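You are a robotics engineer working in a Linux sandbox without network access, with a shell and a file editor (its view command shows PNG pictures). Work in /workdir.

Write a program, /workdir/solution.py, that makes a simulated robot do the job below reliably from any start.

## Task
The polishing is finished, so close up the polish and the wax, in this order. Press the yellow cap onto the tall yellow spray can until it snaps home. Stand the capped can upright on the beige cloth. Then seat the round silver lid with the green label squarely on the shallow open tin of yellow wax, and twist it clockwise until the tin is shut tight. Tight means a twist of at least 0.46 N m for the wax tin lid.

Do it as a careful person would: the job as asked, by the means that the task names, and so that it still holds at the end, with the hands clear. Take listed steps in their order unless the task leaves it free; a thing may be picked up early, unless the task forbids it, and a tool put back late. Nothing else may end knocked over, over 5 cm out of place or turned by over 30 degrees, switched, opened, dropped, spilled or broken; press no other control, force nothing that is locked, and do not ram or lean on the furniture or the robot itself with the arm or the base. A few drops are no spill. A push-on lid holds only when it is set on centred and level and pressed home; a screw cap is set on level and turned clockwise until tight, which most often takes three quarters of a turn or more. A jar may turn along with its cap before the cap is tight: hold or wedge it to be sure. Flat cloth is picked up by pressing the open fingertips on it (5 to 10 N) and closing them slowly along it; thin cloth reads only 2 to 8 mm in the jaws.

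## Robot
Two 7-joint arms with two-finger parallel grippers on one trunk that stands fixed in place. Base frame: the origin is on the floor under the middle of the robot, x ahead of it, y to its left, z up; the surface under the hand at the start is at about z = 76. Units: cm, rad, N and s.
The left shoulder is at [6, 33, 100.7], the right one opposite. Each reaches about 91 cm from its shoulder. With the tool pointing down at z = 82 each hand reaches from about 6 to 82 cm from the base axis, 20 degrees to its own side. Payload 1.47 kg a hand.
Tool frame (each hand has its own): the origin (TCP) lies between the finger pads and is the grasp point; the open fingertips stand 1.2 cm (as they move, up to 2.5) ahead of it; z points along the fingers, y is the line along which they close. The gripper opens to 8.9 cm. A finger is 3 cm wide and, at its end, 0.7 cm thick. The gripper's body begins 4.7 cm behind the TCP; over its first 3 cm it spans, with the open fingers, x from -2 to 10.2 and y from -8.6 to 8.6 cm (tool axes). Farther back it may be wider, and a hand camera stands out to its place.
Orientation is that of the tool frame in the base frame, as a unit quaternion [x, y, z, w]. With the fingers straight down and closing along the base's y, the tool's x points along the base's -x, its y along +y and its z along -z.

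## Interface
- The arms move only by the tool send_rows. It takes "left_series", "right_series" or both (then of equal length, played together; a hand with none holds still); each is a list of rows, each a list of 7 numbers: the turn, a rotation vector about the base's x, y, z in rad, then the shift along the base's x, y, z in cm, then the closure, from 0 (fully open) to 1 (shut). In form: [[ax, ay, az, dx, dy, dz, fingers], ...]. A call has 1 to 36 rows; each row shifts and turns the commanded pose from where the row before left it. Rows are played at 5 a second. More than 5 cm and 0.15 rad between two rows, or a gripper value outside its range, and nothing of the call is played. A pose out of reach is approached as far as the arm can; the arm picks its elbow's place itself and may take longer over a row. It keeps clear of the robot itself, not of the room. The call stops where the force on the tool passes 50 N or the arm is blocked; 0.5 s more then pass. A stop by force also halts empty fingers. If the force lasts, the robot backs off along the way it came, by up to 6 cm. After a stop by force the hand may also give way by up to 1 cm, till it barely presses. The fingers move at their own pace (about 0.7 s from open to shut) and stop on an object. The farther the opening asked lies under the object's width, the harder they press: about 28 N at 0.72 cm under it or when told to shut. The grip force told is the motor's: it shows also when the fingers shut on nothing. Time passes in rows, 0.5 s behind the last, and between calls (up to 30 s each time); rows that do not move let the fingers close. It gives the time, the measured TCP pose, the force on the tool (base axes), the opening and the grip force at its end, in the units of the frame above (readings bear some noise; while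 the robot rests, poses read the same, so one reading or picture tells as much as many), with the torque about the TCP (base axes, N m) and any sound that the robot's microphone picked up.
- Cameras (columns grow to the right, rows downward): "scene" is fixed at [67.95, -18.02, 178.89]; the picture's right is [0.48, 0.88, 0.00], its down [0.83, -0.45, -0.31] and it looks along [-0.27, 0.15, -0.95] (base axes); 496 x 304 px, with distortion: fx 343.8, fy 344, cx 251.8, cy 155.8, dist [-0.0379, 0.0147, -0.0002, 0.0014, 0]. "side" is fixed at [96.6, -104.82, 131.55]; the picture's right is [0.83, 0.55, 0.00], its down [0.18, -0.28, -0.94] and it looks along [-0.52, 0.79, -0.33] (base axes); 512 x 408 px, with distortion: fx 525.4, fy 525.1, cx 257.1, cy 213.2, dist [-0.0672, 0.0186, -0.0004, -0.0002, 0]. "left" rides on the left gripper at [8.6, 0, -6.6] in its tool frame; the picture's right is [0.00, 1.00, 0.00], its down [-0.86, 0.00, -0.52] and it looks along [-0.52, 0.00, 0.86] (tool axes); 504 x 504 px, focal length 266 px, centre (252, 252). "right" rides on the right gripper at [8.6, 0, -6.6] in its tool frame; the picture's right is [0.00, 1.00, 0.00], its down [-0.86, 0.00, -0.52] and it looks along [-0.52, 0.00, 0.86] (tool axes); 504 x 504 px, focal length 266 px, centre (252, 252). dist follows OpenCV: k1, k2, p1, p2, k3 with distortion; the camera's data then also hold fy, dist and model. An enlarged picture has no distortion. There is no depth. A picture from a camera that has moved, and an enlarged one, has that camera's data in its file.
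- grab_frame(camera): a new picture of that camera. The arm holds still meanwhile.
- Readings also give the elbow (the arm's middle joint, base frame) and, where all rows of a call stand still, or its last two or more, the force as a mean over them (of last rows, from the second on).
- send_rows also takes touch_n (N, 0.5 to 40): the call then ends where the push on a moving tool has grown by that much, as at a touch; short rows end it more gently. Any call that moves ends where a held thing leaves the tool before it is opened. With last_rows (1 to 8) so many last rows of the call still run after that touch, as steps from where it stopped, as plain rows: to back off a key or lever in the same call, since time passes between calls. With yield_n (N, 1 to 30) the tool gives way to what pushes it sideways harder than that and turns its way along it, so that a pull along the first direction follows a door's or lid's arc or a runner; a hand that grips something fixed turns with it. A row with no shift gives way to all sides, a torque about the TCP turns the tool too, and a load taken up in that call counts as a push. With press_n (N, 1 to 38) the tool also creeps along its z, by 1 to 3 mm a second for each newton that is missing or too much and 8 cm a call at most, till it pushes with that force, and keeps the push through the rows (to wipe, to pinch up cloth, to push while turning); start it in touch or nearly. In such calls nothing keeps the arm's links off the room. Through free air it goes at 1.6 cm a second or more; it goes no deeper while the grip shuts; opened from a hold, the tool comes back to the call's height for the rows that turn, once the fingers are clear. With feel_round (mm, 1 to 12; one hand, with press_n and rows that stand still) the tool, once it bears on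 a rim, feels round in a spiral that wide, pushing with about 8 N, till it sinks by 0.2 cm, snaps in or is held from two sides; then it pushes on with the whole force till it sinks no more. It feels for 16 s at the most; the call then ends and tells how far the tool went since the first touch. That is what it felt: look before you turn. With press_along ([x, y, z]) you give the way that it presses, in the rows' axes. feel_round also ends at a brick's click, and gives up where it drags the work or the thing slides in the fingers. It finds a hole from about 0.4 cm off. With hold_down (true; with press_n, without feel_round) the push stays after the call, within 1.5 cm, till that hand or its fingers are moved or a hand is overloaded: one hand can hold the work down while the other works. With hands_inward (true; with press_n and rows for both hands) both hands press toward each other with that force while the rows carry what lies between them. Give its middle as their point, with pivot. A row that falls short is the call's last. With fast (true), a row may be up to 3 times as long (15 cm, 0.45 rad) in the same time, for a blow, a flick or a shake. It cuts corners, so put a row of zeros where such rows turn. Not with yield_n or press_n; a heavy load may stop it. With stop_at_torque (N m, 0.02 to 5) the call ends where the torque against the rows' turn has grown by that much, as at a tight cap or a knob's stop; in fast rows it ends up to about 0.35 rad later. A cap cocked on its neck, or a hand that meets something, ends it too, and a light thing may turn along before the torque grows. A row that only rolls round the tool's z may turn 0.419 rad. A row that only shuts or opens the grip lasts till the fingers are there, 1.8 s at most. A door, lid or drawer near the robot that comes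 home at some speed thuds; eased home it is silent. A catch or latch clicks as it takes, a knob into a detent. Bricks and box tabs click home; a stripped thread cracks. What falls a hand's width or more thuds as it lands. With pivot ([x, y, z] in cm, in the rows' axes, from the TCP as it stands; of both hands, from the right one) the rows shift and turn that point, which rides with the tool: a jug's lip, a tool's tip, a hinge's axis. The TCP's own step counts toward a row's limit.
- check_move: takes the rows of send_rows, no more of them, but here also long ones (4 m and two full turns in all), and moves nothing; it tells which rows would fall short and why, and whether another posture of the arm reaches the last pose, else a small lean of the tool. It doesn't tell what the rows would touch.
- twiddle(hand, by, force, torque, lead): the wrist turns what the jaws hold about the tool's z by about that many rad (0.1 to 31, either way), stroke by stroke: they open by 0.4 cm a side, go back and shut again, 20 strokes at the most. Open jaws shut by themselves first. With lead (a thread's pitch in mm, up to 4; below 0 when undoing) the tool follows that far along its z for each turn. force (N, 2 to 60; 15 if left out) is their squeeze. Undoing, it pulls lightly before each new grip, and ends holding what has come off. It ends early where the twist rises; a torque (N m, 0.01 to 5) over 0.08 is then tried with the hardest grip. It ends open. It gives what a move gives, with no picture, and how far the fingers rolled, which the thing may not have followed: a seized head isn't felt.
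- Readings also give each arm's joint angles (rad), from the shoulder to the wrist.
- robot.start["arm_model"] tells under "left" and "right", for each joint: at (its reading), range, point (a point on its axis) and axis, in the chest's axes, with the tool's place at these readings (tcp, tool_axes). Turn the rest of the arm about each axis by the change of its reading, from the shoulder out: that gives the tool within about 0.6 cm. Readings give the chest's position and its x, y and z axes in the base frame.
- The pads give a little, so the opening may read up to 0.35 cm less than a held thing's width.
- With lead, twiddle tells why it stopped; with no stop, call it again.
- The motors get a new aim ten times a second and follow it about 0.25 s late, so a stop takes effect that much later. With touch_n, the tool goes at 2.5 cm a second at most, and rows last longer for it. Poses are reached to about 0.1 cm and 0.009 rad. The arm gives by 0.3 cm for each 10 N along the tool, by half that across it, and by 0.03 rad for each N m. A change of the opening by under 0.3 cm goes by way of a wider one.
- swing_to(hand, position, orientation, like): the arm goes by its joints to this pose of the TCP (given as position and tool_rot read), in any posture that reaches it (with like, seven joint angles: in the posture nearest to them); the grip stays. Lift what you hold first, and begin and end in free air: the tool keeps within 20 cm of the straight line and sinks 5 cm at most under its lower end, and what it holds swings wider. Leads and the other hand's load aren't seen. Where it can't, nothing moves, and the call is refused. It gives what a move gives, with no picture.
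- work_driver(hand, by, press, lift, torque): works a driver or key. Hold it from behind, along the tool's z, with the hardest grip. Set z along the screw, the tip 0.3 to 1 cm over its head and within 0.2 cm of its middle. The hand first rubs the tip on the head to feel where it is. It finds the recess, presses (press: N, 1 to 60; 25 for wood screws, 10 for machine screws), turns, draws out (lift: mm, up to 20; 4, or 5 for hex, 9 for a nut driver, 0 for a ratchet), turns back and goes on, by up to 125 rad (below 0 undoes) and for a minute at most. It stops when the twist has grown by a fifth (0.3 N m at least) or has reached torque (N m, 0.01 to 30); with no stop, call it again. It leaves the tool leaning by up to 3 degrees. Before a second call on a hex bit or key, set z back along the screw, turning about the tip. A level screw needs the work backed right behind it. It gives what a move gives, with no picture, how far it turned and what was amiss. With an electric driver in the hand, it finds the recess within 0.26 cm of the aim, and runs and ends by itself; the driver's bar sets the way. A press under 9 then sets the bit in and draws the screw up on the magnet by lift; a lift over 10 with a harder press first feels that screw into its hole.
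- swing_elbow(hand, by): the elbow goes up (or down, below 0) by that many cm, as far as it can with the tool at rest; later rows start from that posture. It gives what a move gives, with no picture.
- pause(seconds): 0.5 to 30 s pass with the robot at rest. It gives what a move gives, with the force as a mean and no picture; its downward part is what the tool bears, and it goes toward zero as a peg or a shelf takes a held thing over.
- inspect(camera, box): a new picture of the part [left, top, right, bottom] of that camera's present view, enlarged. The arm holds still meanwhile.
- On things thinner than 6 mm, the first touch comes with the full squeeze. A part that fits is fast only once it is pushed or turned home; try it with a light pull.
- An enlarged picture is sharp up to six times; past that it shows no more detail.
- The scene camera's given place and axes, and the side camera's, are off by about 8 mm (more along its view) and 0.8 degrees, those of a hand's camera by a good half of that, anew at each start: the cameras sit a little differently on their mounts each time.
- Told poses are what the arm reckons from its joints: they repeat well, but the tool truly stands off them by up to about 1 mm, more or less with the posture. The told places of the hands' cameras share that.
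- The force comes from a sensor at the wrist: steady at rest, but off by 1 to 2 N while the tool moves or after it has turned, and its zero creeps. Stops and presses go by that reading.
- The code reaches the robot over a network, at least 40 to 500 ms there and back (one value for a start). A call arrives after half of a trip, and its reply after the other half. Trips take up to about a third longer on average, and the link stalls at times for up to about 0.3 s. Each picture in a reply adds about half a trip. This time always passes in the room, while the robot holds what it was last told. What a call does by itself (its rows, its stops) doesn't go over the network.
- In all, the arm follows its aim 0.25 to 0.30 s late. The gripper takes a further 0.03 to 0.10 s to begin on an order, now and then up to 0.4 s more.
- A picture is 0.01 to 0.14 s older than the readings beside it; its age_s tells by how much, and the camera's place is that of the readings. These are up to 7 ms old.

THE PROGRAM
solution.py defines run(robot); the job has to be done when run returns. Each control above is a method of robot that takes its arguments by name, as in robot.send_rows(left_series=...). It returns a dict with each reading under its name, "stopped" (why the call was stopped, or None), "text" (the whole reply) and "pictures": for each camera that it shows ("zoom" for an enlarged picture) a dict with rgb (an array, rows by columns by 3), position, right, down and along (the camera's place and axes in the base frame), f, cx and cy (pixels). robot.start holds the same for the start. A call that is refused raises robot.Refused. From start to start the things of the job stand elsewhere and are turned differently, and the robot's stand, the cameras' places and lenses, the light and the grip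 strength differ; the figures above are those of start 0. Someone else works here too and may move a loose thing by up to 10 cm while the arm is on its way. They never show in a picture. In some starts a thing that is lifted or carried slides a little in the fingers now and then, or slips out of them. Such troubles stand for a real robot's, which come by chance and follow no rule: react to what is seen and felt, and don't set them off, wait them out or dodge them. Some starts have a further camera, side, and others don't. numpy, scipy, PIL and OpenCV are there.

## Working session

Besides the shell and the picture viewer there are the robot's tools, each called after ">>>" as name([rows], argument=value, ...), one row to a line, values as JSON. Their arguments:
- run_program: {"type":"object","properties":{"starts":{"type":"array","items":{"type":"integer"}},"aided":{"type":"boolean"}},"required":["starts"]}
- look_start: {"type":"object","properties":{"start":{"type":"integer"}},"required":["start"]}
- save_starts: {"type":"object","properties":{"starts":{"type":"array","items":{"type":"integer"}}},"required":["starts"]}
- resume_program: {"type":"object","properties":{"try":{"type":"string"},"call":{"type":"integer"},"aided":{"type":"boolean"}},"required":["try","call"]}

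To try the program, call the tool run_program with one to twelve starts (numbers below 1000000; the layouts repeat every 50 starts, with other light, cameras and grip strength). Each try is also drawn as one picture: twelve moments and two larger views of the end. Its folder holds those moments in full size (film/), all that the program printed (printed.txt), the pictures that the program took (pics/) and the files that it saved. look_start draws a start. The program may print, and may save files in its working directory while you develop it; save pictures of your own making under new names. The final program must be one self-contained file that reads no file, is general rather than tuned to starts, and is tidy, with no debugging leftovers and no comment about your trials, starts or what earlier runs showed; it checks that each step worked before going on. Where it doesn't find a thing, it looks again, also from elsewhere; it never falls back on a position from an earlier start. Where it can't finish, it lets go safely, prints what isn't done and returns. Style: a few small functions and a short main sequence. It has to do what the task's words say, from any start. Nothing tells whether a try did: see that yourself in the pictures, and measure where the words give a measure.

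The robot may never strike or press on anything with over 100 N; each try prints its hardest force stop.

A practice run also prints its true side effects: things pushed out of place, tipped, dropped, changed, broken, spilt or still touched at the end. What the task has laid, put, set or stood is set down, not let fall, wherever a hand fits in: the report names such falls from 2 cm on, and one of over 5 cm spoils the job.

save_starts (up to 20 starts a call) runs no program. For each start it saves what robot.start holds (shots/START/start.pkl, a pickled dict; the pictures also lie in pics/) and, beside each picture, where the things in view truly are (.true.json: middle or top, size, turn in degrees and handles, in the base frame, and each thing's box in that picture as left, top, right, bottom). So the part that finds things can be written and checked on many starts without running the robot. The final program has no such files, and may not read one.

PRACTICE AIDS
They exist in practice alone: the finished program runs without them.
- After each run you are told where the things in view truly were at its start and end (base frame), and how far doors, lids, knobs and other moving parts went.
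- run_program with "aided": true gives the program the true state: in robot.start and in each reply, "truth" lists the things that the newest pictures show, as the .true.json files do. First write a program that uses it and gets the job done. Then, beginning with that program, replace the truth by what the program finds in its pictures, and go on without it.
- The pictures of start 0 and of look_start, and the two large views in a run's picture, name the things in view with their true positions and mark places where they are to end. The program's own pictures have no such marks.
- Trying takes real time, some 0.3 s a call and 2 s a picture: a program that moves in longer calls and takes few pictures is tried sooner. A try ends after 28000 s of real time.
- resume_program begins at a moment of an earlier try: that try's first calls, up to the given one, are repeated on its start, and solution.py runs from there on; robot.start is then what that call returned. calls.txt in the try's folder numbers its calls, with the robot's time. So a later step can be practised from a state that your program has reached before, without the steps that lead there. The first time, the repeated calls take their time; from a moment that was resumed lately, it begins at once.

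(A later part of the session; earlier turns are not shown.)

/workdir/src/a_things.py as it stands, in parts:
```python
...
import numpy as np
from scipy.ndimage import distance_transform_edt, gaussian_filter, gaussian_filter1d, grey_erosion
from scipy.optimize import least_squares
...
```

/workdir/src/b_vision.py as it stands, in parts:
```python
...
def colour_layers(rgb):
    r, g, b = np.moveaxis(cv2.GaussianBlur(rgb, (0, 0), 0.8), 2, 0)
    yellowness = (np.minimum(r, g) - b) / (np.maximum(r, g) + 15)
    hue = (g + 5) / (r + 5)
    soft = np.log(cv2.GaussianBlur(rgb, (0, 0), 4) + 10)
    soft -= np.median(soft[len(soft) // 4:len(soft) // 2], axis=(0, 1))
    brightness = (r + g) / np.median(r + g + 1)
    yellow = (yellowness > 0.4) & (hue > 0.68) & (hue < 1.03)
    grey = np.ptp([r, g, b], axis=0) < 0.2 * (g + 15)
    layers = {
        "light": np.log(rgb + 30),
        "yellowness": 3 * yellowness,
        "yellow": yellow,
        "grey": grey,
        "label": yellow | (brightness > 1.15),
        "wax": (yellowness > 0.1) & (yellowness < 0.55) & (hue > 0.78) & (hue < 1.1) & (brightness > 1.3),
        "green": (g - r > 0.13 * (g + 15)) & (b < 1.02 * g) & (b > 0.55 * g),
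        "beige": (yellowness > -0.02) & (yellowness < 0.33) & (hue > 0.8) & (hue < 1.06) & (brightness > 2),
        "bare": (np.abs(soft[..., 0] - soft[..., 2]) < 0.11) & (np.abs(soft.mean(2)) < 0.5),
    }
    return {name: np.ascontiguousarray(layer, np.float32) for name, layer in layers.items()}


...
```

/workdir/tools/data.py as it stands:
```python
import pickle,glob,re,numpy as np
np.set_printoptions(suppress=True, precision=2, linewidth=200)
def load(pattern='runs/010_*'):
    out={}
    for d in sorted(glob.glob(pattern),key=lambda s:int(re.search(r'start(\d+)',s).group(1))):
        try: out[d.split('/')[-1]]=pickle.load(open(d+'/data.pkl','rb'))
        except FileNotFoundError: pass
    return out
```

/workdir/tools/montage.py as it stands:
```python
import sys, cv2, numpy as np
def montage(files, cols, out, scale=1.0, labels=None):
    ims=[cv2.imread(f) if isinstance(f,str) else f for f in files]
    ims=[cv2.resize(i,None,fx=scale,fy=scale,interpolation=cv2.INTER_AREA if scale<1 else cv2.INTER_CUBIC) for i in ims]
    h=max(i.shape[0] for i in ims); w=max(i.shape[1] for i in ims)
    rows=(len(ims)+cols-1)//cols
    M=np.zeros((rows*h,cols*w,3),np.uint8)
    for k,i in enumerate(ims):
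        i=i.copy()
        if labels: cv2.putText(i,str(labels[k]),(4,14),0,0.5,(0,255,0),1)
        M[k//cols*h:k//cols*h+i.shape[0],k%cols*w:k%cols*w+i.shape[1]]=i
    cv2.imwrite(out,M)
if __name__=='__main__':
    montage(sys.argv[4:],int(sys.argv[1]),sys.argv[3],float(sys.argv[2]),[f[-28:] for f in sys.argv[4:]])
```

```bash
cd /workdir && cat src/d_job.py
```

```text
# ---------------------------------------------------------------- finding, picking and placing

SURVEY = ((38, -25), (38, -8), (38, 10), (38, 26), (38, 44))
FURTHER_SURVEY = ((54, 40), (28, 32), (54, 18), (28, -2), (56, -8), (56, -32))
CIRCUIT = ((0.3, (-3, 0, 5)), (1.6, (2, 6, 0)), (3.1, (-4, 0, 0)), (4.4, (2, -6, 0)))   # yaw, tool point
CELLS = np.moveaxis(np.mgrid[23.0:78, -50:62], 0, -1)
CLUTTER_Z = BENCH + 5       # how high unknown things on the bench are taken to be
FLAT_Z = BENCH + 1.6        # likewise for flat things, which may have been shifted onto bare bench
SAG = 2.5                   # further room over other things, in case a held thing slides down
SQUARE = np.pi / 2          # a yaw square to the bench, and so clear of the corners of the lid's stand
LEAN = 0.34                 # how far the hand can lean to its camera's side near the bench
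PITCHES = (-LEAN, np.pi / 2 - LEAN)
YAWS = np.arange(2, 51) * np.pi / 30


class Bench:
    """The two hands and what they know of the things on the bench."""

    def __init__(self, robot):
        self.robot, self.sounds = robot, []
        self.known = np.zeros(CELLS.shape[:2], bool)   # bare bench, or under a thing of the job
        self.hands = self.right, self.left = [Hand(robot, name, self.sounds) for name in ("right", "left")]
        self.open_can, self.capped_can, self.cap, self.tin, self.lid, self.cloth = make_things()
        self.stand = Thing("lid's stand", 4.3, 0.0)
        self.easy_yaw = SQUARE

    @property
    def capped(self):
        return self.sounds[-1:] == ["snap"]

    def obstacles(self, *but):
        polish = [self.open_can, self.cap] if self.capped_can.centre is None else [self.capped_can]
        return [thing for thing in (*polish, self.tin, self.lid, self.stand)
                if thing.centre is not None and thing not in but]

    def use(self, hand):
        """Get the other hand out of this one's way."""
        other = self.left if hand is self.right else self.right
        if apart(other.aim, other.home) > 1:
            other.travel(other.home)
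        return hand

    def hand_for(self, point):
        return self.use(self.right if apart(point, self.right.shoulder) < 64 or point[1] < 10 else self.left)

    def tour(self, places):
        """Pictures from high over these places, taken as they are asked for."""
        for place in places:
            hand = self.hand_for(place)
            hand.travel(hand.within_reach(pose_at(place, 111, 0.2 * hand.side)))
            yield hand.look()

    def glance(self, things):
        """Note roughly where these things are; gives the pictures."""
        views = list(self.tour(SURVEY[::-1]))
        for thing in things:
            score, guess = best(pair for view in views for pair in sightings(view, thing))
            if score > SEEN:
                thing.centre, thing.axis = guess.centre, guess.axis
        return views

    def examine(self, thing, guess):
        """Look at a likely place from all sides; tells whether the thing is there, and notes how it rests."""
        hand, views = self.hand_for(guess.centre), []
        for yaw, tool_point in CIRCUIT:
            go = hand.move if views else hand.travel
            go(hand.within_reach(pose_at(guess.centre, CLEAR_Z, yaw * hand.side, 0, tool_point)))
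            views.append(hand.look_closely(guess))
        if not hand.calibrated:
            score, guess = rate(views, guess, thing.motions, calibrate=True, first=2.0)
            hand.calibrated = score > SEEN
            hand.mount *= hand.calibrated
        axes = (UP, -UP, *thing.fallen) if thing is self.cap else [guess.axis]
        score, guess = best(rate(views, guess.turned(axis), thing.motions) for axis in axes)
        loose_score, loose = rate(views, guess, TUMBLE)
        if loose_score > (1.4 if loose.axis @ guess.axis > np.cos(0.05) else 1.1) * score:
            score, guess = loose_score, loose
        if score > SEEN:
            thing.centre, thing.axis = guess.centre, guess.axis
        return score > SEEN

    def search(self, thing, places=()):
        """Look for the thing near where it was last seen, then from over these places."""
        last = [] if thing.centre is None else [thing.centre[:2] - (7, 0)]
        twin = {self.cap: self.open_can, self.open_can: self.cap}.get(thing)
        for view in self.tour([*last, *places]):
            if twin and twin.centre is not None:
                view.hide_thing(twin, 0.3)
            for axes in ([UP], thing.fallen):
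                score, guess = best(sightings(view, thing, axes))
                if score > 0.7 * SEEN and self.examine(thing, guess):
                    return True
        return False

    def find(self, thing):
        if not self.search(thing, SURVEY + FURTHER_SURVEY):
            if thing is self.capped_can:
                self.sounds.clear()   # the cap may have come off unheard
            raise Setback(f"the {thing.name} is nowhere to be seen")
        if thing is self.lid and thing.upright and thing.centre[2] > CLUTTER_Z:
            self.stand.height = thing.top - thing.height - BENCH
            self.stand.centre = np.r_[thing.centre[:2], BENCH + self.stand.height / 2]

    def spot(self, view, thing):
        """Bring the thing's place up to date from one picture; tells whether it is seen."""
        score, guess = rate([view], thing, thing.motions, 0.5 if thing.rings else 1.0, first=0.6)
        if score < 1.5 * SEEN or not thing.rings:
            nearby = [(0.9 * rating, other) for rating, other in sightings(view, thing, [thing.axis])
                      if apart(other.centre, thing.centre) < 14]
            score, guess = best([(score, guess), *nearby])
        if score > SEEN:
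            trust = 1 if apart(guess.centre, thing.centre) > 0.35 else 0.35
            thing.centre, thing.axis = thing.centre + trust * (guess.centre - thing.centre), guess.axis
        return score > SEEN

    def handiness(self, hand, pose, thing):
        """Rates a pose for handling the thing: clear of the others, and with the wrist at ease."""
        others = [other for other in self.obstacles(thing) if apart(other.centre, pose) > 2]
        points = rotation(pose).apply(hand_points(OPEN)) + pose[:3]
        in_clutter = np.mean(~self.known[cell_of(points)] & (points[:, 2] < CLUTTER_Z + GAP))
        strain = 0.05 * abs(pose[3] - self.easy_yaw * hand.side) + 0.2 * abs(pose[4])
        strain += apart(pose, hand.within_reach(pose))
        return min(clearance([pose], OPEN, others), 1.5) - strain - 3 * abs(pose[4]) * in_clutter

    def grip_pose(self, hand, thing):
        """A grip that closes level, and from which the thing can be turned upright."""
        point = thing.centre + thing.axis * thing.grip * (thing.axis[2] > 0.7)
        heading = np.arctan2(thing.axis[1], thing.axis[0])
        yaws = hand.side * YAWS if abs(thing.axis[2]) > 0.993 else hand.wrap(heading + np.array([0, np.pi]))
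        poses = [pose_at(point, max(point[2], BENCH + 1.55 + 1.5 * abs(pitch)), yaw, pitch)
                 for yaw, pitch in product(yaws, [0] if thing.upright else LEAN * np.arange(-1, 2.1, 0.5))]

        def merit(pose):
            pitch = righting_pitch(rotation(pose).inv().apply(thing.axis))
            return self.handiness(hand, pose, thing) - 0.3 * abs(pitch) - abs(pitch - np.clip(pitch, *PITCHES))

        return max(poses, key=merit)

    def reach_round(self, hand, thing, grip):
        """Bring the open fingers to a grip; from the side if the thing nearly fills them, so as not to land on it."""
        way = [grip]
        if 2 * thing.radius > OPEN - 1:
            aside = 3.5 * np.array([np.cos(grip[3]), np.sin(grip[3]), 0, 0, 0, 0])
            way.insert(0, max((grip - aside, grip + aside), key=lambda pose: self.handiness(hand, pose, thing)))
        hand.move(np.r_[way[0][:2], thing.top + 2.2, grip[3:]])
        for pose in way:
            if hand.move(pose, 0.3, touch_n=4) and np.abs(hand.pose - pose).max() > 0.3:
                self.easy_yaw = 3 * SQUARE - self.easy_yaw   # the next try is at right angles to this one
                raise Setback(f"the fingers met something on the way round the {thing.name}")

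    def pick(self, hand, thing):
        self.use(hand).jaws(0)
        for _ in range(4):
            grip, before = self.grip_pose(hand, thing), thing.centre
            hand.travel(np.r_[grip[:2], thing.top + 3, grip[3:]])
            if not self.spot(hand.look(), thing):
                break
            if apart(before, thing.centre) < 0.6:
                grip[:2] += (thing.centre - before)[:2]
                self.reach_round(hand, thing, grip)
                hand.jaws(1)
                if abs(hand.width - 2 * thing.radius) > 0.5:
                    raise Setback(f"the fingers missed the {thing.name}")
                return hand.hold(thing)
        raise Setback(f"the {thing.name} is not where it was")

    def chart(self, views):
        """Note where the bench is bare, or will be once the things of the job are taken away."""
        for view, thing in product(views, self.obstacles()):
            view.hide_thing(thing, 1.5)
        points = np.dstack([CELLS, np.full(CELLS.shape[:2], BENCH)])
        bare = np.array([view.sample("bare", view.project(points))[..., 0] for view in views])
        looks = np.isfinite(bare).sum(0)
        self.known = np.nansum(bare, axis=0) > 0.7 * looks
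        for thing in self.obstacles():
            self.known |= apart(CELLS, thing.centre) < thing.radius + np.where(looks, 3, 10)

    def carrying_path(self, hand, goal):
        """Poses that take the held thing to a goal round other things, or just over them."""
        thing, offset, others = hand.held, hand.grasp[0], self.obstacles(hand.held)
        on_cloth = self.cloth.centre is not None and apart(CELLS, self.cloth.centre) < 15
        spare = room_in(self.known | on_cloth) - thing.radius
        ground = np.where(spare < 0.5, CLUTTER_Z, FLAT_Z)
        for other in others:
            under = apart(CELLS, other.centre) < other.radius + thing.radius + GAP
            ground[under] = np.maximum(ground[under], other.top + SAG)
        cost, end = ground - FLAT_Z + 10 * (spare < 0.5) + (spare < 2.5), goal[:3] + rotation(goal).apply(offset)
        if ground[cell_of(end)] > FLAT_Z:   # what stands at the goal may have been shifted
            near = apart(CELLS, end) < 16
            cost[near], ground[near] = 0, np.maximum(ground[near], ground[cell_of(end)])
        way = cheapest_way(gaussian_filter(cost, 0.8), thing.centre, end)
        count = int(max(len(way) / 1.3, np.abs(goal - hand.aim)[3:].sum() / 0.1)) + 2
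        way = resample(way, np.arange(len(way)), np.linspace(0, len(way) - 1, count))
        poses = np.array([pose_at(place, ground[cell_of(place)] + GAP + thing.height / 2, *angles, offset)
                          for place, angles in zip(way, np.linspace(hand.aim[3:5], goal[3:5], count))])
        poses[:, 2] += [lift_to_clear(pose, hand.width, others) for pose in poses]
        poses[-1, 2] = max(poses[-1, 2], goal[2])
        index = np.arange(count)
        poses[:, 2] = (poses[:, 2] - 2.0 * np.abs(index - index[:, None])).max(1)
        return poses

    def carry(self, hand, place, yaw, foot_z=BENCH):
        """Bring the held thing upright over a place, checking the grasp on the way; gives the view from there."""
        for _ in range(12):
            path = self.carrying_path(hand, placing_pose(hand, place, foot_z, yaw))
            if abs(path[0, 2] - hand.aim[2]) > 0.5:
                hand.to_height(path[0, 2], 1.5)
            leg = np.array_split(path, len(path) // 22 + 1)[0]
            hand.send(leg)
            view = hand.look()
            if len(leg) == len(path):
                return view
        raise Setback(f"no way was found for the {hand.held.name}")

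    def carry_over(self, hand, target, choose_yaw, foot_z):
        """Carry the held thing over a target, following the target if it has been moved; gives the yaw."""
        for _ in range(4):
            before, yaw = target.centre, choose_yaw()
            views = (self.carry(hand, before, hand.wrap(yaw + turn * hand.side), foot_z + turn)
                     for turn in (0, 1.6, 3.2))
            if not any(self.spot(view, target) for view in views):
                break
            if apart(before, target.centre) < 1.2:
                if abs(hand.aim[3] - yaw) > 0.1:
                    self.carry(hand, target.centre, yaw, foot_z)
                return yaw
        raise Setback(f"the {target.name} is not where it was")

    def touch_down(self, hand, place, foot_z, touch_n):
        """Lower the held thing till it bears on something, which is expected at foot_z."""
        goal = placing_pose(hand, place, foot_z, hand.aim[3])
        hand.move(np.r_[goal[:2], max(hand.aim[2], goal[2] + 1), goal[3:]], 0.5, 0.05)
        if not hand.lower(goal[2] - 1.8, touch_n):
            raise Setback(f"nothing was felt under the {hand.held.name}")
        if hand.pose[2] > goal[2] + 1.5:
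            raise Setback(f"the {hand.held.name} met something too high up")

    def free_spot(self, hand):
        """A near patch of bare bench for the held thing that the right hand reaches too."""
        thing = hand.held
        gaps = [room_in(self.known), *(apart(CELLS, other.centre) - other.radius - 1 for other in self.obstacles(thing))]
        spare = np.min(gaps, axis=0) - thing.radius
        good = (spare > 2) & (np.maximum(apart(CELLS, hand.shoulder), apart(CELLS, self.right.shoulder)) < 62.5)
        if not good.any():
            raise Setback(f"there is no free place for the {thing.name}")
        cost = apart(CELLS, thing.centre) - 4 * np.minimum(spare, 4 if thing.upright else 7)
        return CELLS[good][cost[good].argmin()]

    def put_down(self, hand):
        """Stand the held thing on a free patch of the bench."""
        can, cap = self.capped_can, self.cap
        if hand.held is can and not self.capped:   # the can has dropped out of its cap
            cap.centre, cap.axis, can.centre = can.centre + can.axis * (can.height - cap.height) / 2, can.axis, None
            hand.hold(cap)
            self.glance([self.open_can])
        spot = self.free_spot(hand)
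        pose = max((placing_pose(hand, spot, BENCH, yaw) for yaw in hand.side * YAWS),
                   key=lambda pose: self.handiness(hand, pose, hand.held))
        if pose[4] > 2 * LEAN:   # by way of a swing, or the wrist may hang under the hand
            hand.travel(hand.high_over(pose))
        self.carry(hand, spot, pose[3])
        self.known[cell_of(spot)] = False   # stays so if something is met there
        self.touch_down(hand, spot, BENCH, 5)
        self.known[cell_of(spot)] = True
        hand.jaws(0)
        hand.rise()

    def make_ready(self, thing):
        """Find the thing, and see that it stands upright within reach of the right hand."""
        for _ in range(4):
            self.find(thing)
            hand = self.hand_for(thing.centre)
            if hand is self.right and thing.upright:
                return
            self.pick(hand, thing)
            self.put_down(hand)
        raise Setback(f"the {thing.name} could not be stood up")


def cell_of(points):
    index = np.rint(np.asarray(points)[..., :2] - CELLS[0, 0]).astype(int)
    return tuple(np.clip(index, 0, np.array(CELLS.shape[:2]) - 1).T)


def room_in(free):
    """For each cell, how far it is from the nearest one that is not free."""
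    return distance_transform_edt(np.pad(free, 1))[1:-1, 1:-1]


def cheapest_way(cost, start, goal):
    """A smooth line of places from start to goal, short and over cells that cost little."""
    steps = np.array([[1.4, 1, 1.4], [1, 99, 1], [1.4, 1, 1.4]])
    cost = cost + 0.03 * (apart(CELLS, start) + apart(CELLS, goal) - apart(start, goal))
    total = np.full(cost.shape, 1e6)
    total[cell_of(goal)] = 0
    for _ in range(sum(cost.shape)):
        total = np.minimum(total, grey_erosion(total, structure=-steps) + cost)
    cells, padded = [cell_of(start)], np.pad(total, 1, constant_values=1e7)
    while total[cells[-1]] > 0:
        i, j = cells[-1]
        di, dj = np.unravel_index((padded[i:i + 3, j:j + 3] + steps).argmin(), (3, 3))
        cells.append((i + di - 1, j + dj - 1))
    way = gaussian_filter1d([CELLS[cell] for cell in cells], 1.5, axis=0, mode="nearest")
    return np.vstack([start[:2], way[1:-1], goal[:2]])


def righting_pitch(axis):
    """The pitch that stands a thing upright whose axis, in the tool frame, is this."""
    return (np.arctan2(axis[0], -axis[2]) + 2.4) % (2 * np.pi) - 2.4


def placing_pose(hand, place, foot_z, yaw):
    """The pose that has the held thing over a place, as near upright as the hand may lean."""
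    offset, axis = hand.grasp
    pitch = np.clip(righting_pitch(axis), *PITCHES)
    placed = replace(hand.held, axis=rotation(pose_at(place, 0, yaw, pitch)).apply(axis))
    return pose_at(place, foot_z + placed.half_height, yaw, pitch, offset)
```

```bash
cd /workdir && cat src/e_steps.py; cat tools/build.sh tools/s.sh tools/known.py tools/sub.py
```

```text
# ---------------------------------------------------------------- the steps

CAP_SEAT = BENCH + 16.4   # height of the cap's rim when it is home
LID_SEAT = BENCH + 1.75   # height of the lid's rim where its thread begins
FINGERTIP = (1.4, 0, 2.5)  # the edge of the shut fingers that is lowest when they lean
TIGHT = 0.64              # N m; the 0.46 asked for, with the drag of pressing and the wrists' error
STROKE = 0.7              # rad


def survey(bench):
    """Look the bench over, and calibrate the right camera on the tin."""
    views = bench.glance([bench.tin, bench.lid, bench.cap, bench.open_can])
    bench.find(bench.tin)
    bench.find(bench.lid)
    bench.chart(views)


def set_cap_on(bench):
    hand, can, cap = bench.right, bench.open_can, bench.cap
    bench.make_ready(can)
    bench.make_ready(cap)
    bench.pick(hand, cap)
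    bench.carry_over(hand, can, lambda: -SQUARE, can.top + GAP + SAG)
    bench.touch_down(hand, can.centre, CAP_SEAT, 4)
    hand.jaws(0)
    bench.capped_can.centre = np.r_[can.centre[:2], BENCH + bench.capped_can.height / 2]


def press_cap_home(bench):
    hand, can = bench.right, bench.capped_can
    hand.travel(pose_at(can.centre, CLEAR_Z, -SQUARE))
    if not bench.spot(hand.look(), can):
        raise Setback("the cap is not on the can")
    hand.travel(pose_at(can.centre, can.top + 2, -SQUARE, -0.05, FINGERTIP))
    hand.jaws(1)
    if hand.lower(can.top + 1.5, 3):
        hand.send([hand.aim] * 18, press_n=27)
    hand.to_height(CLEAR_Z, 0.2)
    if not bench.capped:
        raise Setback("the cap did not snap home")


def cap_the_can(bench):
    bench.cloth.centre = None   # the can is stood on the cloth after this, wherever it is now
    if bench.capped_can.centre is None or not bench.search(bench.capped_can):
        bench.capped_can.centre = None
        set_cap_on(bench)
    press_cap_home(bench)


def find_cloth(bench):
    cloth, hand = bench.cloth, bench.right
    last = [] if cloth.centre is None else [cloth.centre]
    for view in bench.tour([*last, *FURTHER_SURVEY[::-1], *SURVEY]):
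        score, guess = best(pair for pair in sightings(view, cloth) if apart(pair[1].centre, hand.shoulder) < 75)
        if score > 0.8:
            cloth.centre = guess.centre
            return
    raise Setback("the cloth is nowhere to be seen")


def is_on_cloth(bench):
    can, cloth = bench.capped_can, bench.cloth
    return bench.capped and can.upright and cloth.centre is not None and apart(can.centre, cloth.centre) < 3


def stand_can_on_cloth(bench):
    hand, can, cloth = bench.right, bench.capped_can, bench.cloth
    if not bench.capped:
        cap_the_can(bench)
    bench.make_ready(can)
    if not is_on_cloth(bench):
        find_cloth(bench)
        bench.pick(hand, can)
        bench.carry_over(hand, cloth, lambda: -SQUARE, FLAT_Z + GAP)
        bench.touch_down(hand, cloth.centre, BENCH + 0.3, 8)
        hand.jaws(0)
        bench.find(can)
    if not is_on_cloth(bench):
        raise Setback("the can does not stand capped on the cloth")


def is_seated(lid):
    return lid.axis[2] > np.cos(0.07) and abs(lid.centre[2] - lid.height / 2 - LID_SEAT + 0.15) < 0.35


def room_to_turn(bench, yaw):
    """The yaws, clockwise from this one, through which the open hand can turn over the tin."""
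    others = bench.obstacles(bench.lid, bench.tin)
    return list(takewhile(lambda turned: clearance([pose_at(bench.tin.centre, LID_SEAT + 0.6, turned)], OPEN, others) > 0,
                          yaw - np.arange(0, 2.35, 0.1)))


def seat_the_lid(bench):
    """Set the lid on the tin and run it down its thread as far as the fingers have room."""
    hand, lid, tin = bench.right, bench.lid, bench.tin
    bench.make_ready(lid)
    if not is_seated(lid) and apart(lid.centre, tin.centre) < lid.radius:   # it lies askew on the tin
        bench.pick(hand, lid)
        bench.put_down(hand)
        bench.make_ready(lid)
    if not is_seated(lid):
        bench.find(tin)
        bench.pick(hand, lid)
        yaw = bench.carry_over(hand, tin, lambda: max(-YAWS[:32], key=lambda yaw: len(room_to_turn(bench, yaw))),
                               tin.top + 7)
        bench.touch_down(hand, tin.centre, LID_SEAT, 3)
        hand.send([hand.aim] * 6, press_n=7)
        rim = lid.centre[2] - lid.height / 2
        hand.send([hand.aim, *(placing_pose(hand, lid.centre, rim, turned) for turned in room_to_turn(bench, yaw))],
                  press_n=7)
        hand.jaws(0)
        bench.find(lid)
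    if not is_seated(lid):
        raise Setback("the lid does not sit squarely on the tin")
    tin.centre = np.r_[lid.centre[:2], tin.centre[2]]


def fingertip_pose(hand, centre, angle, z, radius=3.7):
    """The shut fingers, leaning outward, with their tip on the lid's top on this hand's side."""
    place = centre[:2] + hand.side * radius * np.array([-np.sin(angle), np.cos(angle)])
    return pose_at(place, z, hand.side * 1.5 * np.pi + angle, -LEAN, FINGERTIP)


def move_fingertips(bench, path, **options):
    """Move both hands through (angle, z, radius) round the lid; gives the twist that they feel about it."""
    centre = bench.lid.centre
    poses = {hand: [fingertip_pose(hand, centre, *point) for point in path] for hand in bench.hands}
    reply = bench.robot.send_rows(**bench.right.series(poses[bench.right]), **bench.left.series(poses[bench.left]),
                                  **options)
    for hand in bench.hands:
        hand.arrived(reply, poses[hand][-1])
    if reply["stopped"] or "out of reach" in reply["text"]:
        raise Setback("the hands were held up at the lid")
    return sum(np.cross(hand.pose[:3] - centre, hand.force)[2] / 100 + hand.torque[2] for hand in bench.hands)


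def twist_once(bench, start):
    """Press on the lid, which pins the tin to the bench, and turn it clockwise; gives the most twist felt."""
    z, press = bench.lid.top + 0.5, dict(press_n=36, press_along=[0, 0, -1])
    move_fingertips(bench, np.linspace((start, z + 5), (start, z), 6))
    zero = move_fingertips(bench, [(start, z)] * 3)
    twist, angle = zero, start
    with suppress(Setback):   # a stop only ends this stroke
        move_fingertips(bench, [(start, z)] * 10, **press)
        while twist - zero < TIGHT + 0.08 and start - angle < STROKE - 0.05:
            angle -= 0.1
            twist = max(twist, move_fingertips(bench, [(angle + 0.05, z)] + [(angle, z)] * 3, **press))
    zero = max(zero, move_fingertips(bench, [*np.linspace((angle, z), (angle, z + 2), 6), *[(angle, z + 2)] * 3]))
    move_fingertips(bench, np.linspace((angle, z + 2.5, 3.7), (start, z + 6, 6), 8))
    return twist - zero


def tighten_the_lid(bench):
    lid = bench.lid

    def room(start):
        poses = [fingertip_pose(hand, lid.centre, start - turn, lid.top)
                 for hand in bench.hands for turn in np.linspace(0, STROKE, 5)]
        return min(clearance(poses, 0, bench.obstacles(lid, bench.tin)), 1.0) - 0.2 * abs(start - STROKE / 2)

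    seat_the_lid(bench)
    start = max(np.linspace(-0.05, 0.75, 9), key=room)
    for hand in bench.hands:
        hand.jaws(1)
        hand.travel(fingertip_pose(hand, lid.centre, start, CLEAR_Z - 3, 9))
    move_fingertips(bench, np.linspace((start, CLEAR_Z - 3, 6), (start, lid.top + 6.5, 6), 8))
    for _ in range(10):
        before = lid.centre
        if not bench.spot(bench.right.look(), lid) or apart(before, lid.centre) > 1.5:
            raise Setback("the tin is not where it was")
        lid.centre[2] = before[2]
        if twist_once(bench, start) > TIGHT:
            move_fingertips(bench, np.linspace((start, lid.top + 7, 6), (start, CLEAR_Z - 3, 7), 8))
            return
    raise Setback("the lid does not get tight")


def let_go(bench):
    """Put down what is held, and take the hands up and clear."""
    for hand in bench.hands * 4:
        with suppress(Setback, bench.robot.Refused):
            if hand.held:
                bench.put_down(hand)
    for hand in bench.hands:
        with suppress(Setback, bench.robot.Refused):
            if hand.held:
                hand.lower(BENCH, 5)
        with suppress(Setback, bench.robot.Refused):
            if hand.width > 0.5:
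                hand.jaws(0)
            hand.rise()
    for hand in bench.hands:
        with suppress(Setback, bench.robot.Refused):
            hand.travel(hand.home)
            hand.jaws(0)


def attempt(step, bench):
    """Do a step, beginning it anew after each setback; tells whether it got done."""
    for _ in range(8):
        try:
            step(bench)
            return True
        except (Setback, bench.robot.Refused) as setback:
            print(f"Setback: {setback}")
            let_go(bench)
    return False


def run(robot):
    bench = Bench(robot)
    steps = [survey, cap_the_can, stand_can_on_cloth, tighten_the_lid, stand_can_on_cloth]
    while steps and attempt(steps[0], bench):
        steps.pop(0)
    let_go(bench)
    print("Not done: " + ", ".join(step.__name__.replace("_", " ") for step in steps) if steps else "Done.")
#!/bin/bash
# build.sh final | dev [extra files]
cd /workdir; m=$1; shift
if [ $m = final ]; then cat src/[a-e]_*.py > solution.py; else cat src/[a-e]_*.py src/z_dev.py "$@" > solution.py; fi
python3 -c "import solution" && wc -l solution.py
#!/bin/bash
# s.sh RUNNUMBER: one line a start
for d in runs/$1_start*; do echo -n "${d#runs/}: "; grep -E '^# (twist_once|CRASH)|^Setback|^Done|^Not done|heard: (pop|crack|thud)' $d/printed.txt | sed -e 's/.*heard:/heard/' -e 's/# twist_once //' -e 's/Setback: the /!/' | uniq -c | sed -e 's/^ *1 //' -e 's/^ *//' | tr '\n' ';' | cut -c1-${2:-400}; echo; done | grep -v '^$'
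exec(open('tools/off.py').read())
ims=[]
for r in sys.argv[1:]:
    D=pickle.load(open(f'runs/{r}/data.pkl','rb')); b=Bench(Fake); T=D[14]['truth']
    for t,n in ((b.tin,'wax tin'),(b.lid,'wax tin lid'),(b.cap,'lid'),(b.open_can,'furniture polish can')): t.centre=np.array(T[n]['centre'])
    b.stand.height=7; b.stand.centre=np.r_[b.lid.centre[:2],79.5]
    vs=[mk(d) for d in D[:5]]
    for v,d in zip(vs,D): v.hide(rotation(d['pose']).apply(list(product((0, 3.9), (-8, 8), (-8, -4.5)))) + d['pose'][:3])
    b.chart(vs)
    G=np.moveaxis(np.mgrid[22.5:77.5:0.2,-50.5:61.5:0.2],0,-1); P=np.dstack([G,np.full(G.shape[:2],76.)])
    import warnings; warnings.simplefilter('ignore')
    im=np.nan_to_num(np.exp(np.nanmedian([v.sample('light',v.project(P)) for v in vs],axis=0))-30).clip(0,255).astype(np.uint8)[...,::-1].copy()
    k=cv2.resize(b.known.astype(np.uint8),im.shape[1::-1],interpolation=0)>0; im[~k,2]=np.minimum(255,im[~k,2].astype(int)+90)
    cv2.putText(im,r,(5,15),0,0.5,(0,255,0)); ims.append(im)
if len(ims)%2: ims.append(ims[0]*0)
cv2.imwrite('view/a.png',np.vstack([np.hstack(ims[i:i+2]) for i in range(0,len(ims),2)]))
def sub(f,a,b,n=1):
    s=open(f).read(); assert s.count(a)>=1,(f,a); open(f,'w').write(s.replace(a,b) if n==0 else s.replace(a,b,n))
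A,B,C,D,E_,Z=['src/'+n+'.py' for n in ('a_things','b_vision','c_hand','d_job','e_steps','z_dev')]

def between(f,a,b,new):
    s=open(f).read(); i=s.index(a); j=s.index(b,i) if b else len(s); open(f,'w').write(s[:i]+new+s[j:])
```

```bash
cd /workdir && cat tools/off.py; ls runs | tail -30; python3 tools/known.py 029_start63 029_start67 029_start60 029_start61 029_start62 029_start64; cat exp/res.py
```

```text
import sys,time; sys.path.insert(0,'tools')
from data import *
from montage import montage
exec(''.join(open(f).read() for f in sorted(glob.glob('src/[a-e]_*.py'))))
class Fake:
    Refused=KeyError
    start=pickle.load(open('shots/0/start.pkl','rb'))
def mk(d,mount=None,fingers=True):
    v=View(d['pic'],d['mount'].copy() if mount is None else mount)
    if fingers:
        for s in (-1,1): v.hide(rotation(d['pose']).apply(finger_points(d['width'],s))+d['pose'][:3])
    return v
def draw(d,v,t=None,size=440,crop=True):
    im=cv2.resize(d['pic']['rgb'][...,::-1].copy(),None,fx=3,fy=3,interpolation=cv2.INTER_CUBIC)
    im=(255*(im/255.)**0.8).astype(np.uint8)
    hid=cv2.resize(np.isnan(v.layers['yellow']).astype(np.uint8),None,fx=3,fy=3,interpolation=0)>0; im[hid,0]=120
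    if t is not None:
        P,_=outline(v,t); uv=v.project(P); _,px,_,_=match_edges(v,t,0.2)
        lo=np.maximum((uv.min(0)*3-60).astype(int),0); hi=(uv.max(0)*3+60).astype(int)
        if not crop: lo=np.array([0,0]); hi=np.array(im.shape[1::-1])
        r=max(1,int((hi-lo).max()/size*1.6))
        for p in uv: cv2.circle(im,tuple(int(round(3*x+1)) for x in p),r,(0,0,255),-1)
        for p in px: cv2.circle(im,tuple(int(round(3*x+1)) for x in p),r,(255,255,0),-1)
        im=im[lo[1]:hi[1],lo[0]:hi[0]]
    k=size/max(im.shape); return cv2.resize(im,None,fx=k,fy=k,interpolation=cv2.INTER_AREA)
023_start53
023_start54
023_start55
023_start56
023_start57
023_start58
023_start59
024_start54
025_start51
025_start53
025_start57
026_start53
027_start53
028_start53
029_start54
029_start57
029_start60
029_start61
029_start62
029_start63
029_start64
029_start65
029_start66
029_start67
029_start68
029_start69
030_start67
031_start63
032_start54
033_start63
def experiment(robot):
    bench = Bench(robot); bench.sounds.append('snap'); bench.capped_can.centre = np.array([68.2, -28, 86.9])
    bench.stand.height = 7; bench.stand.centre = np.array([50, 8, 79.5]); bench.tin.centre = np.array([45.84, -9.46, 77.1])
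    bench.chart(bench.glance([bench.lid]))
    for _ in range(3):
        try: tighten_the_lid(bench); print('Done'); break
        except Setback as e: print('Setback:', e); let_go(bench)
    let_go(bench)
```

View /workdir/view/a.png

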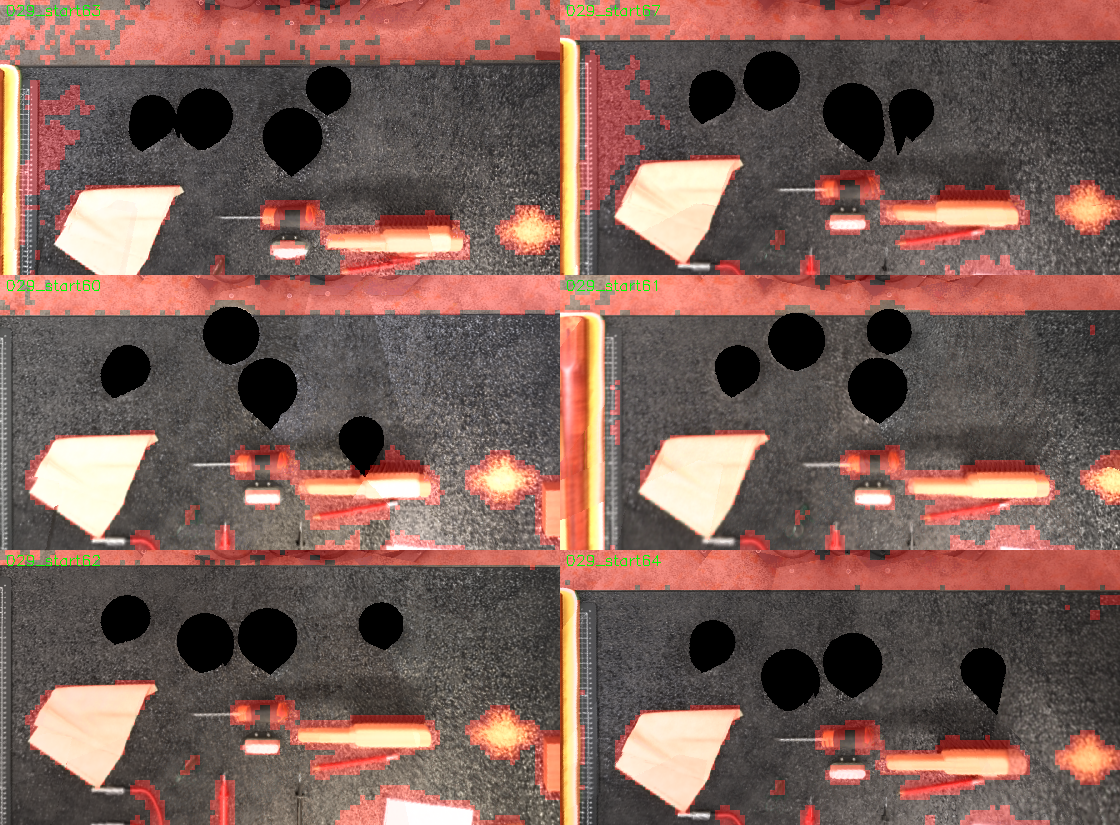

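```bash
cd /workdir && python3 - <<'E'
import sys; sys.path.insert(0,'tools'); from sub import *
sub(B,'''    brightness = (r + g) / np.median(r + g + 1)
''','''    brightness = (r + g) / np.median(r + g + 1)
    streak = gaussian_filter(brightness, 1.5) > 1.5 * gaussian_filter(brightness, 10)
''')
sub(B,'''(np.abs(soft.mean(2)) < 0.5),''','''(np.abs(soft.mean(2)) < 0.5) & ~binary_dilation(streak, iterations=5),''')
sub(A,'from scipy.ndimage import distance','from scipy.ndimage import binary_dilation, distance')
E
python3 tools/known.py 029_start63 029_start67 029_start60 029_start61 029_start62 029_start64 029_start65 029_start66
```

```text
(no output)
```

View /workdir/view/a.png

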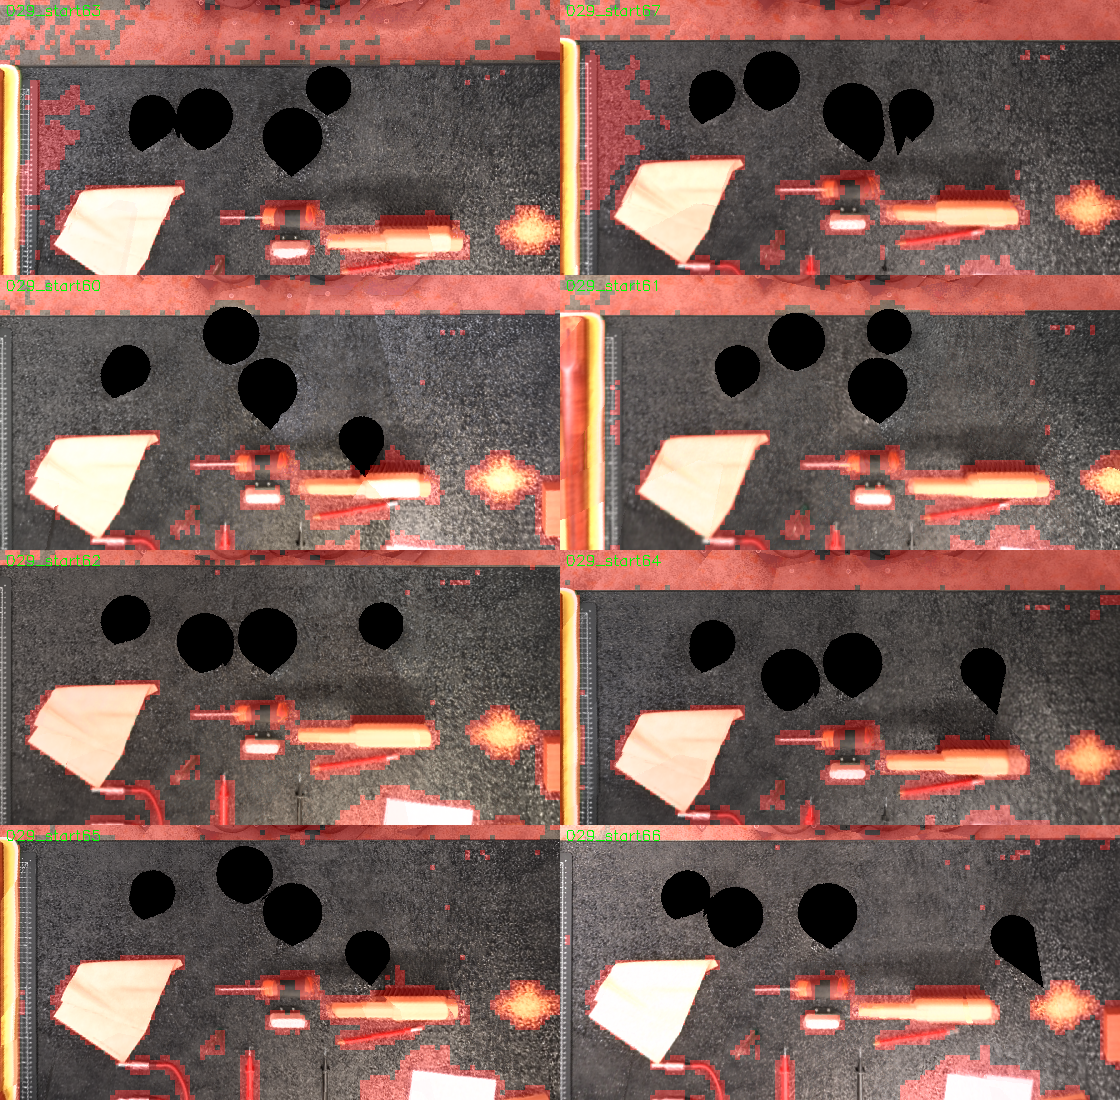

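```bash
cd /workdir && sed -i 's/> 1.5 \* gaussian_filter(brightness, 10)/> 1.75 * gaussian_filter(brightness, 10)/' src/b_vision.py && python3 tools/known.py 029_start63 029_start67 029_start65 029_start66 029_start68 029_start69 029_start54 029_start57 023_start50 023_start51
```

```text
(no output)
```

View /workdir/view/a.png

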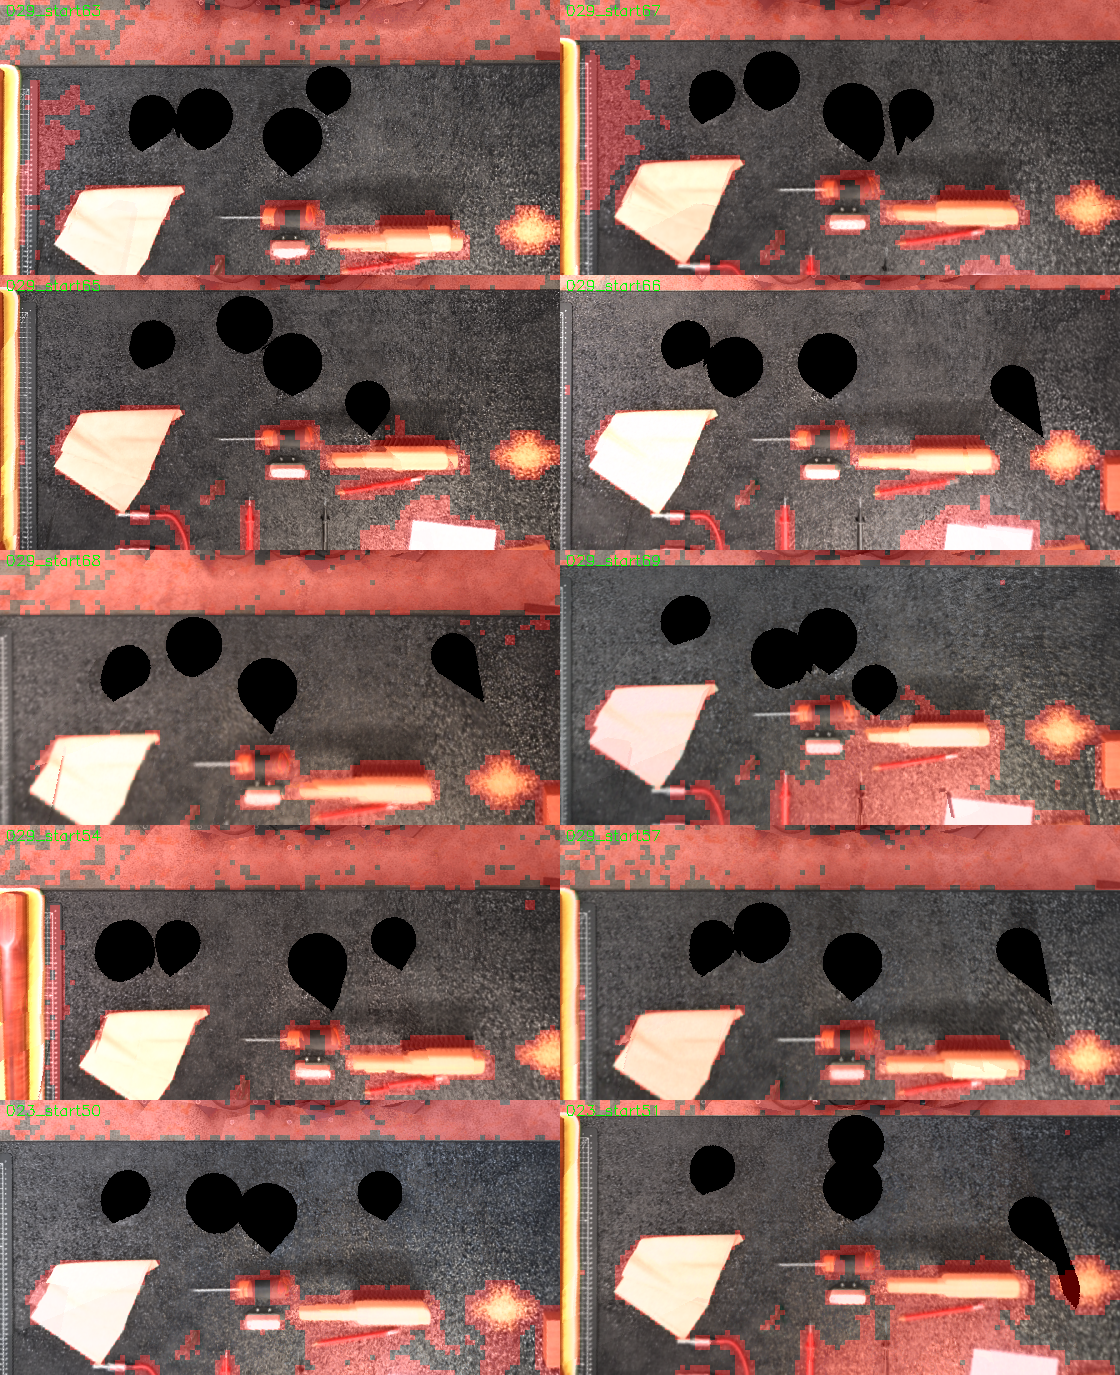

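```bash
cd /workdir && python3 - <<'E'
import sys; sys.path.insert(0,'tools'); from sub import *
sub(B,'''    streak = gaussian_filter(brightness, 1.5) > 1.75 * gaussian_filter(brightness, 10)
''','''    glint = gaussian_filter(brightness, 2) > 1.25 * gaussian_filter(brightness, 10)
''')
sub(B,'''~binary_dilation(streak, iterations=5),''','''(gaussian_filter(1.0 * glint, 6) < 0.15),''')
sub(A,'binary_dilation, ','')
E
python3 tools/known.py 029_start63 029_start67 029_start65 029_start66 029_start68 029_start69 029_start54 029_start64
```

```text
(no output)
```

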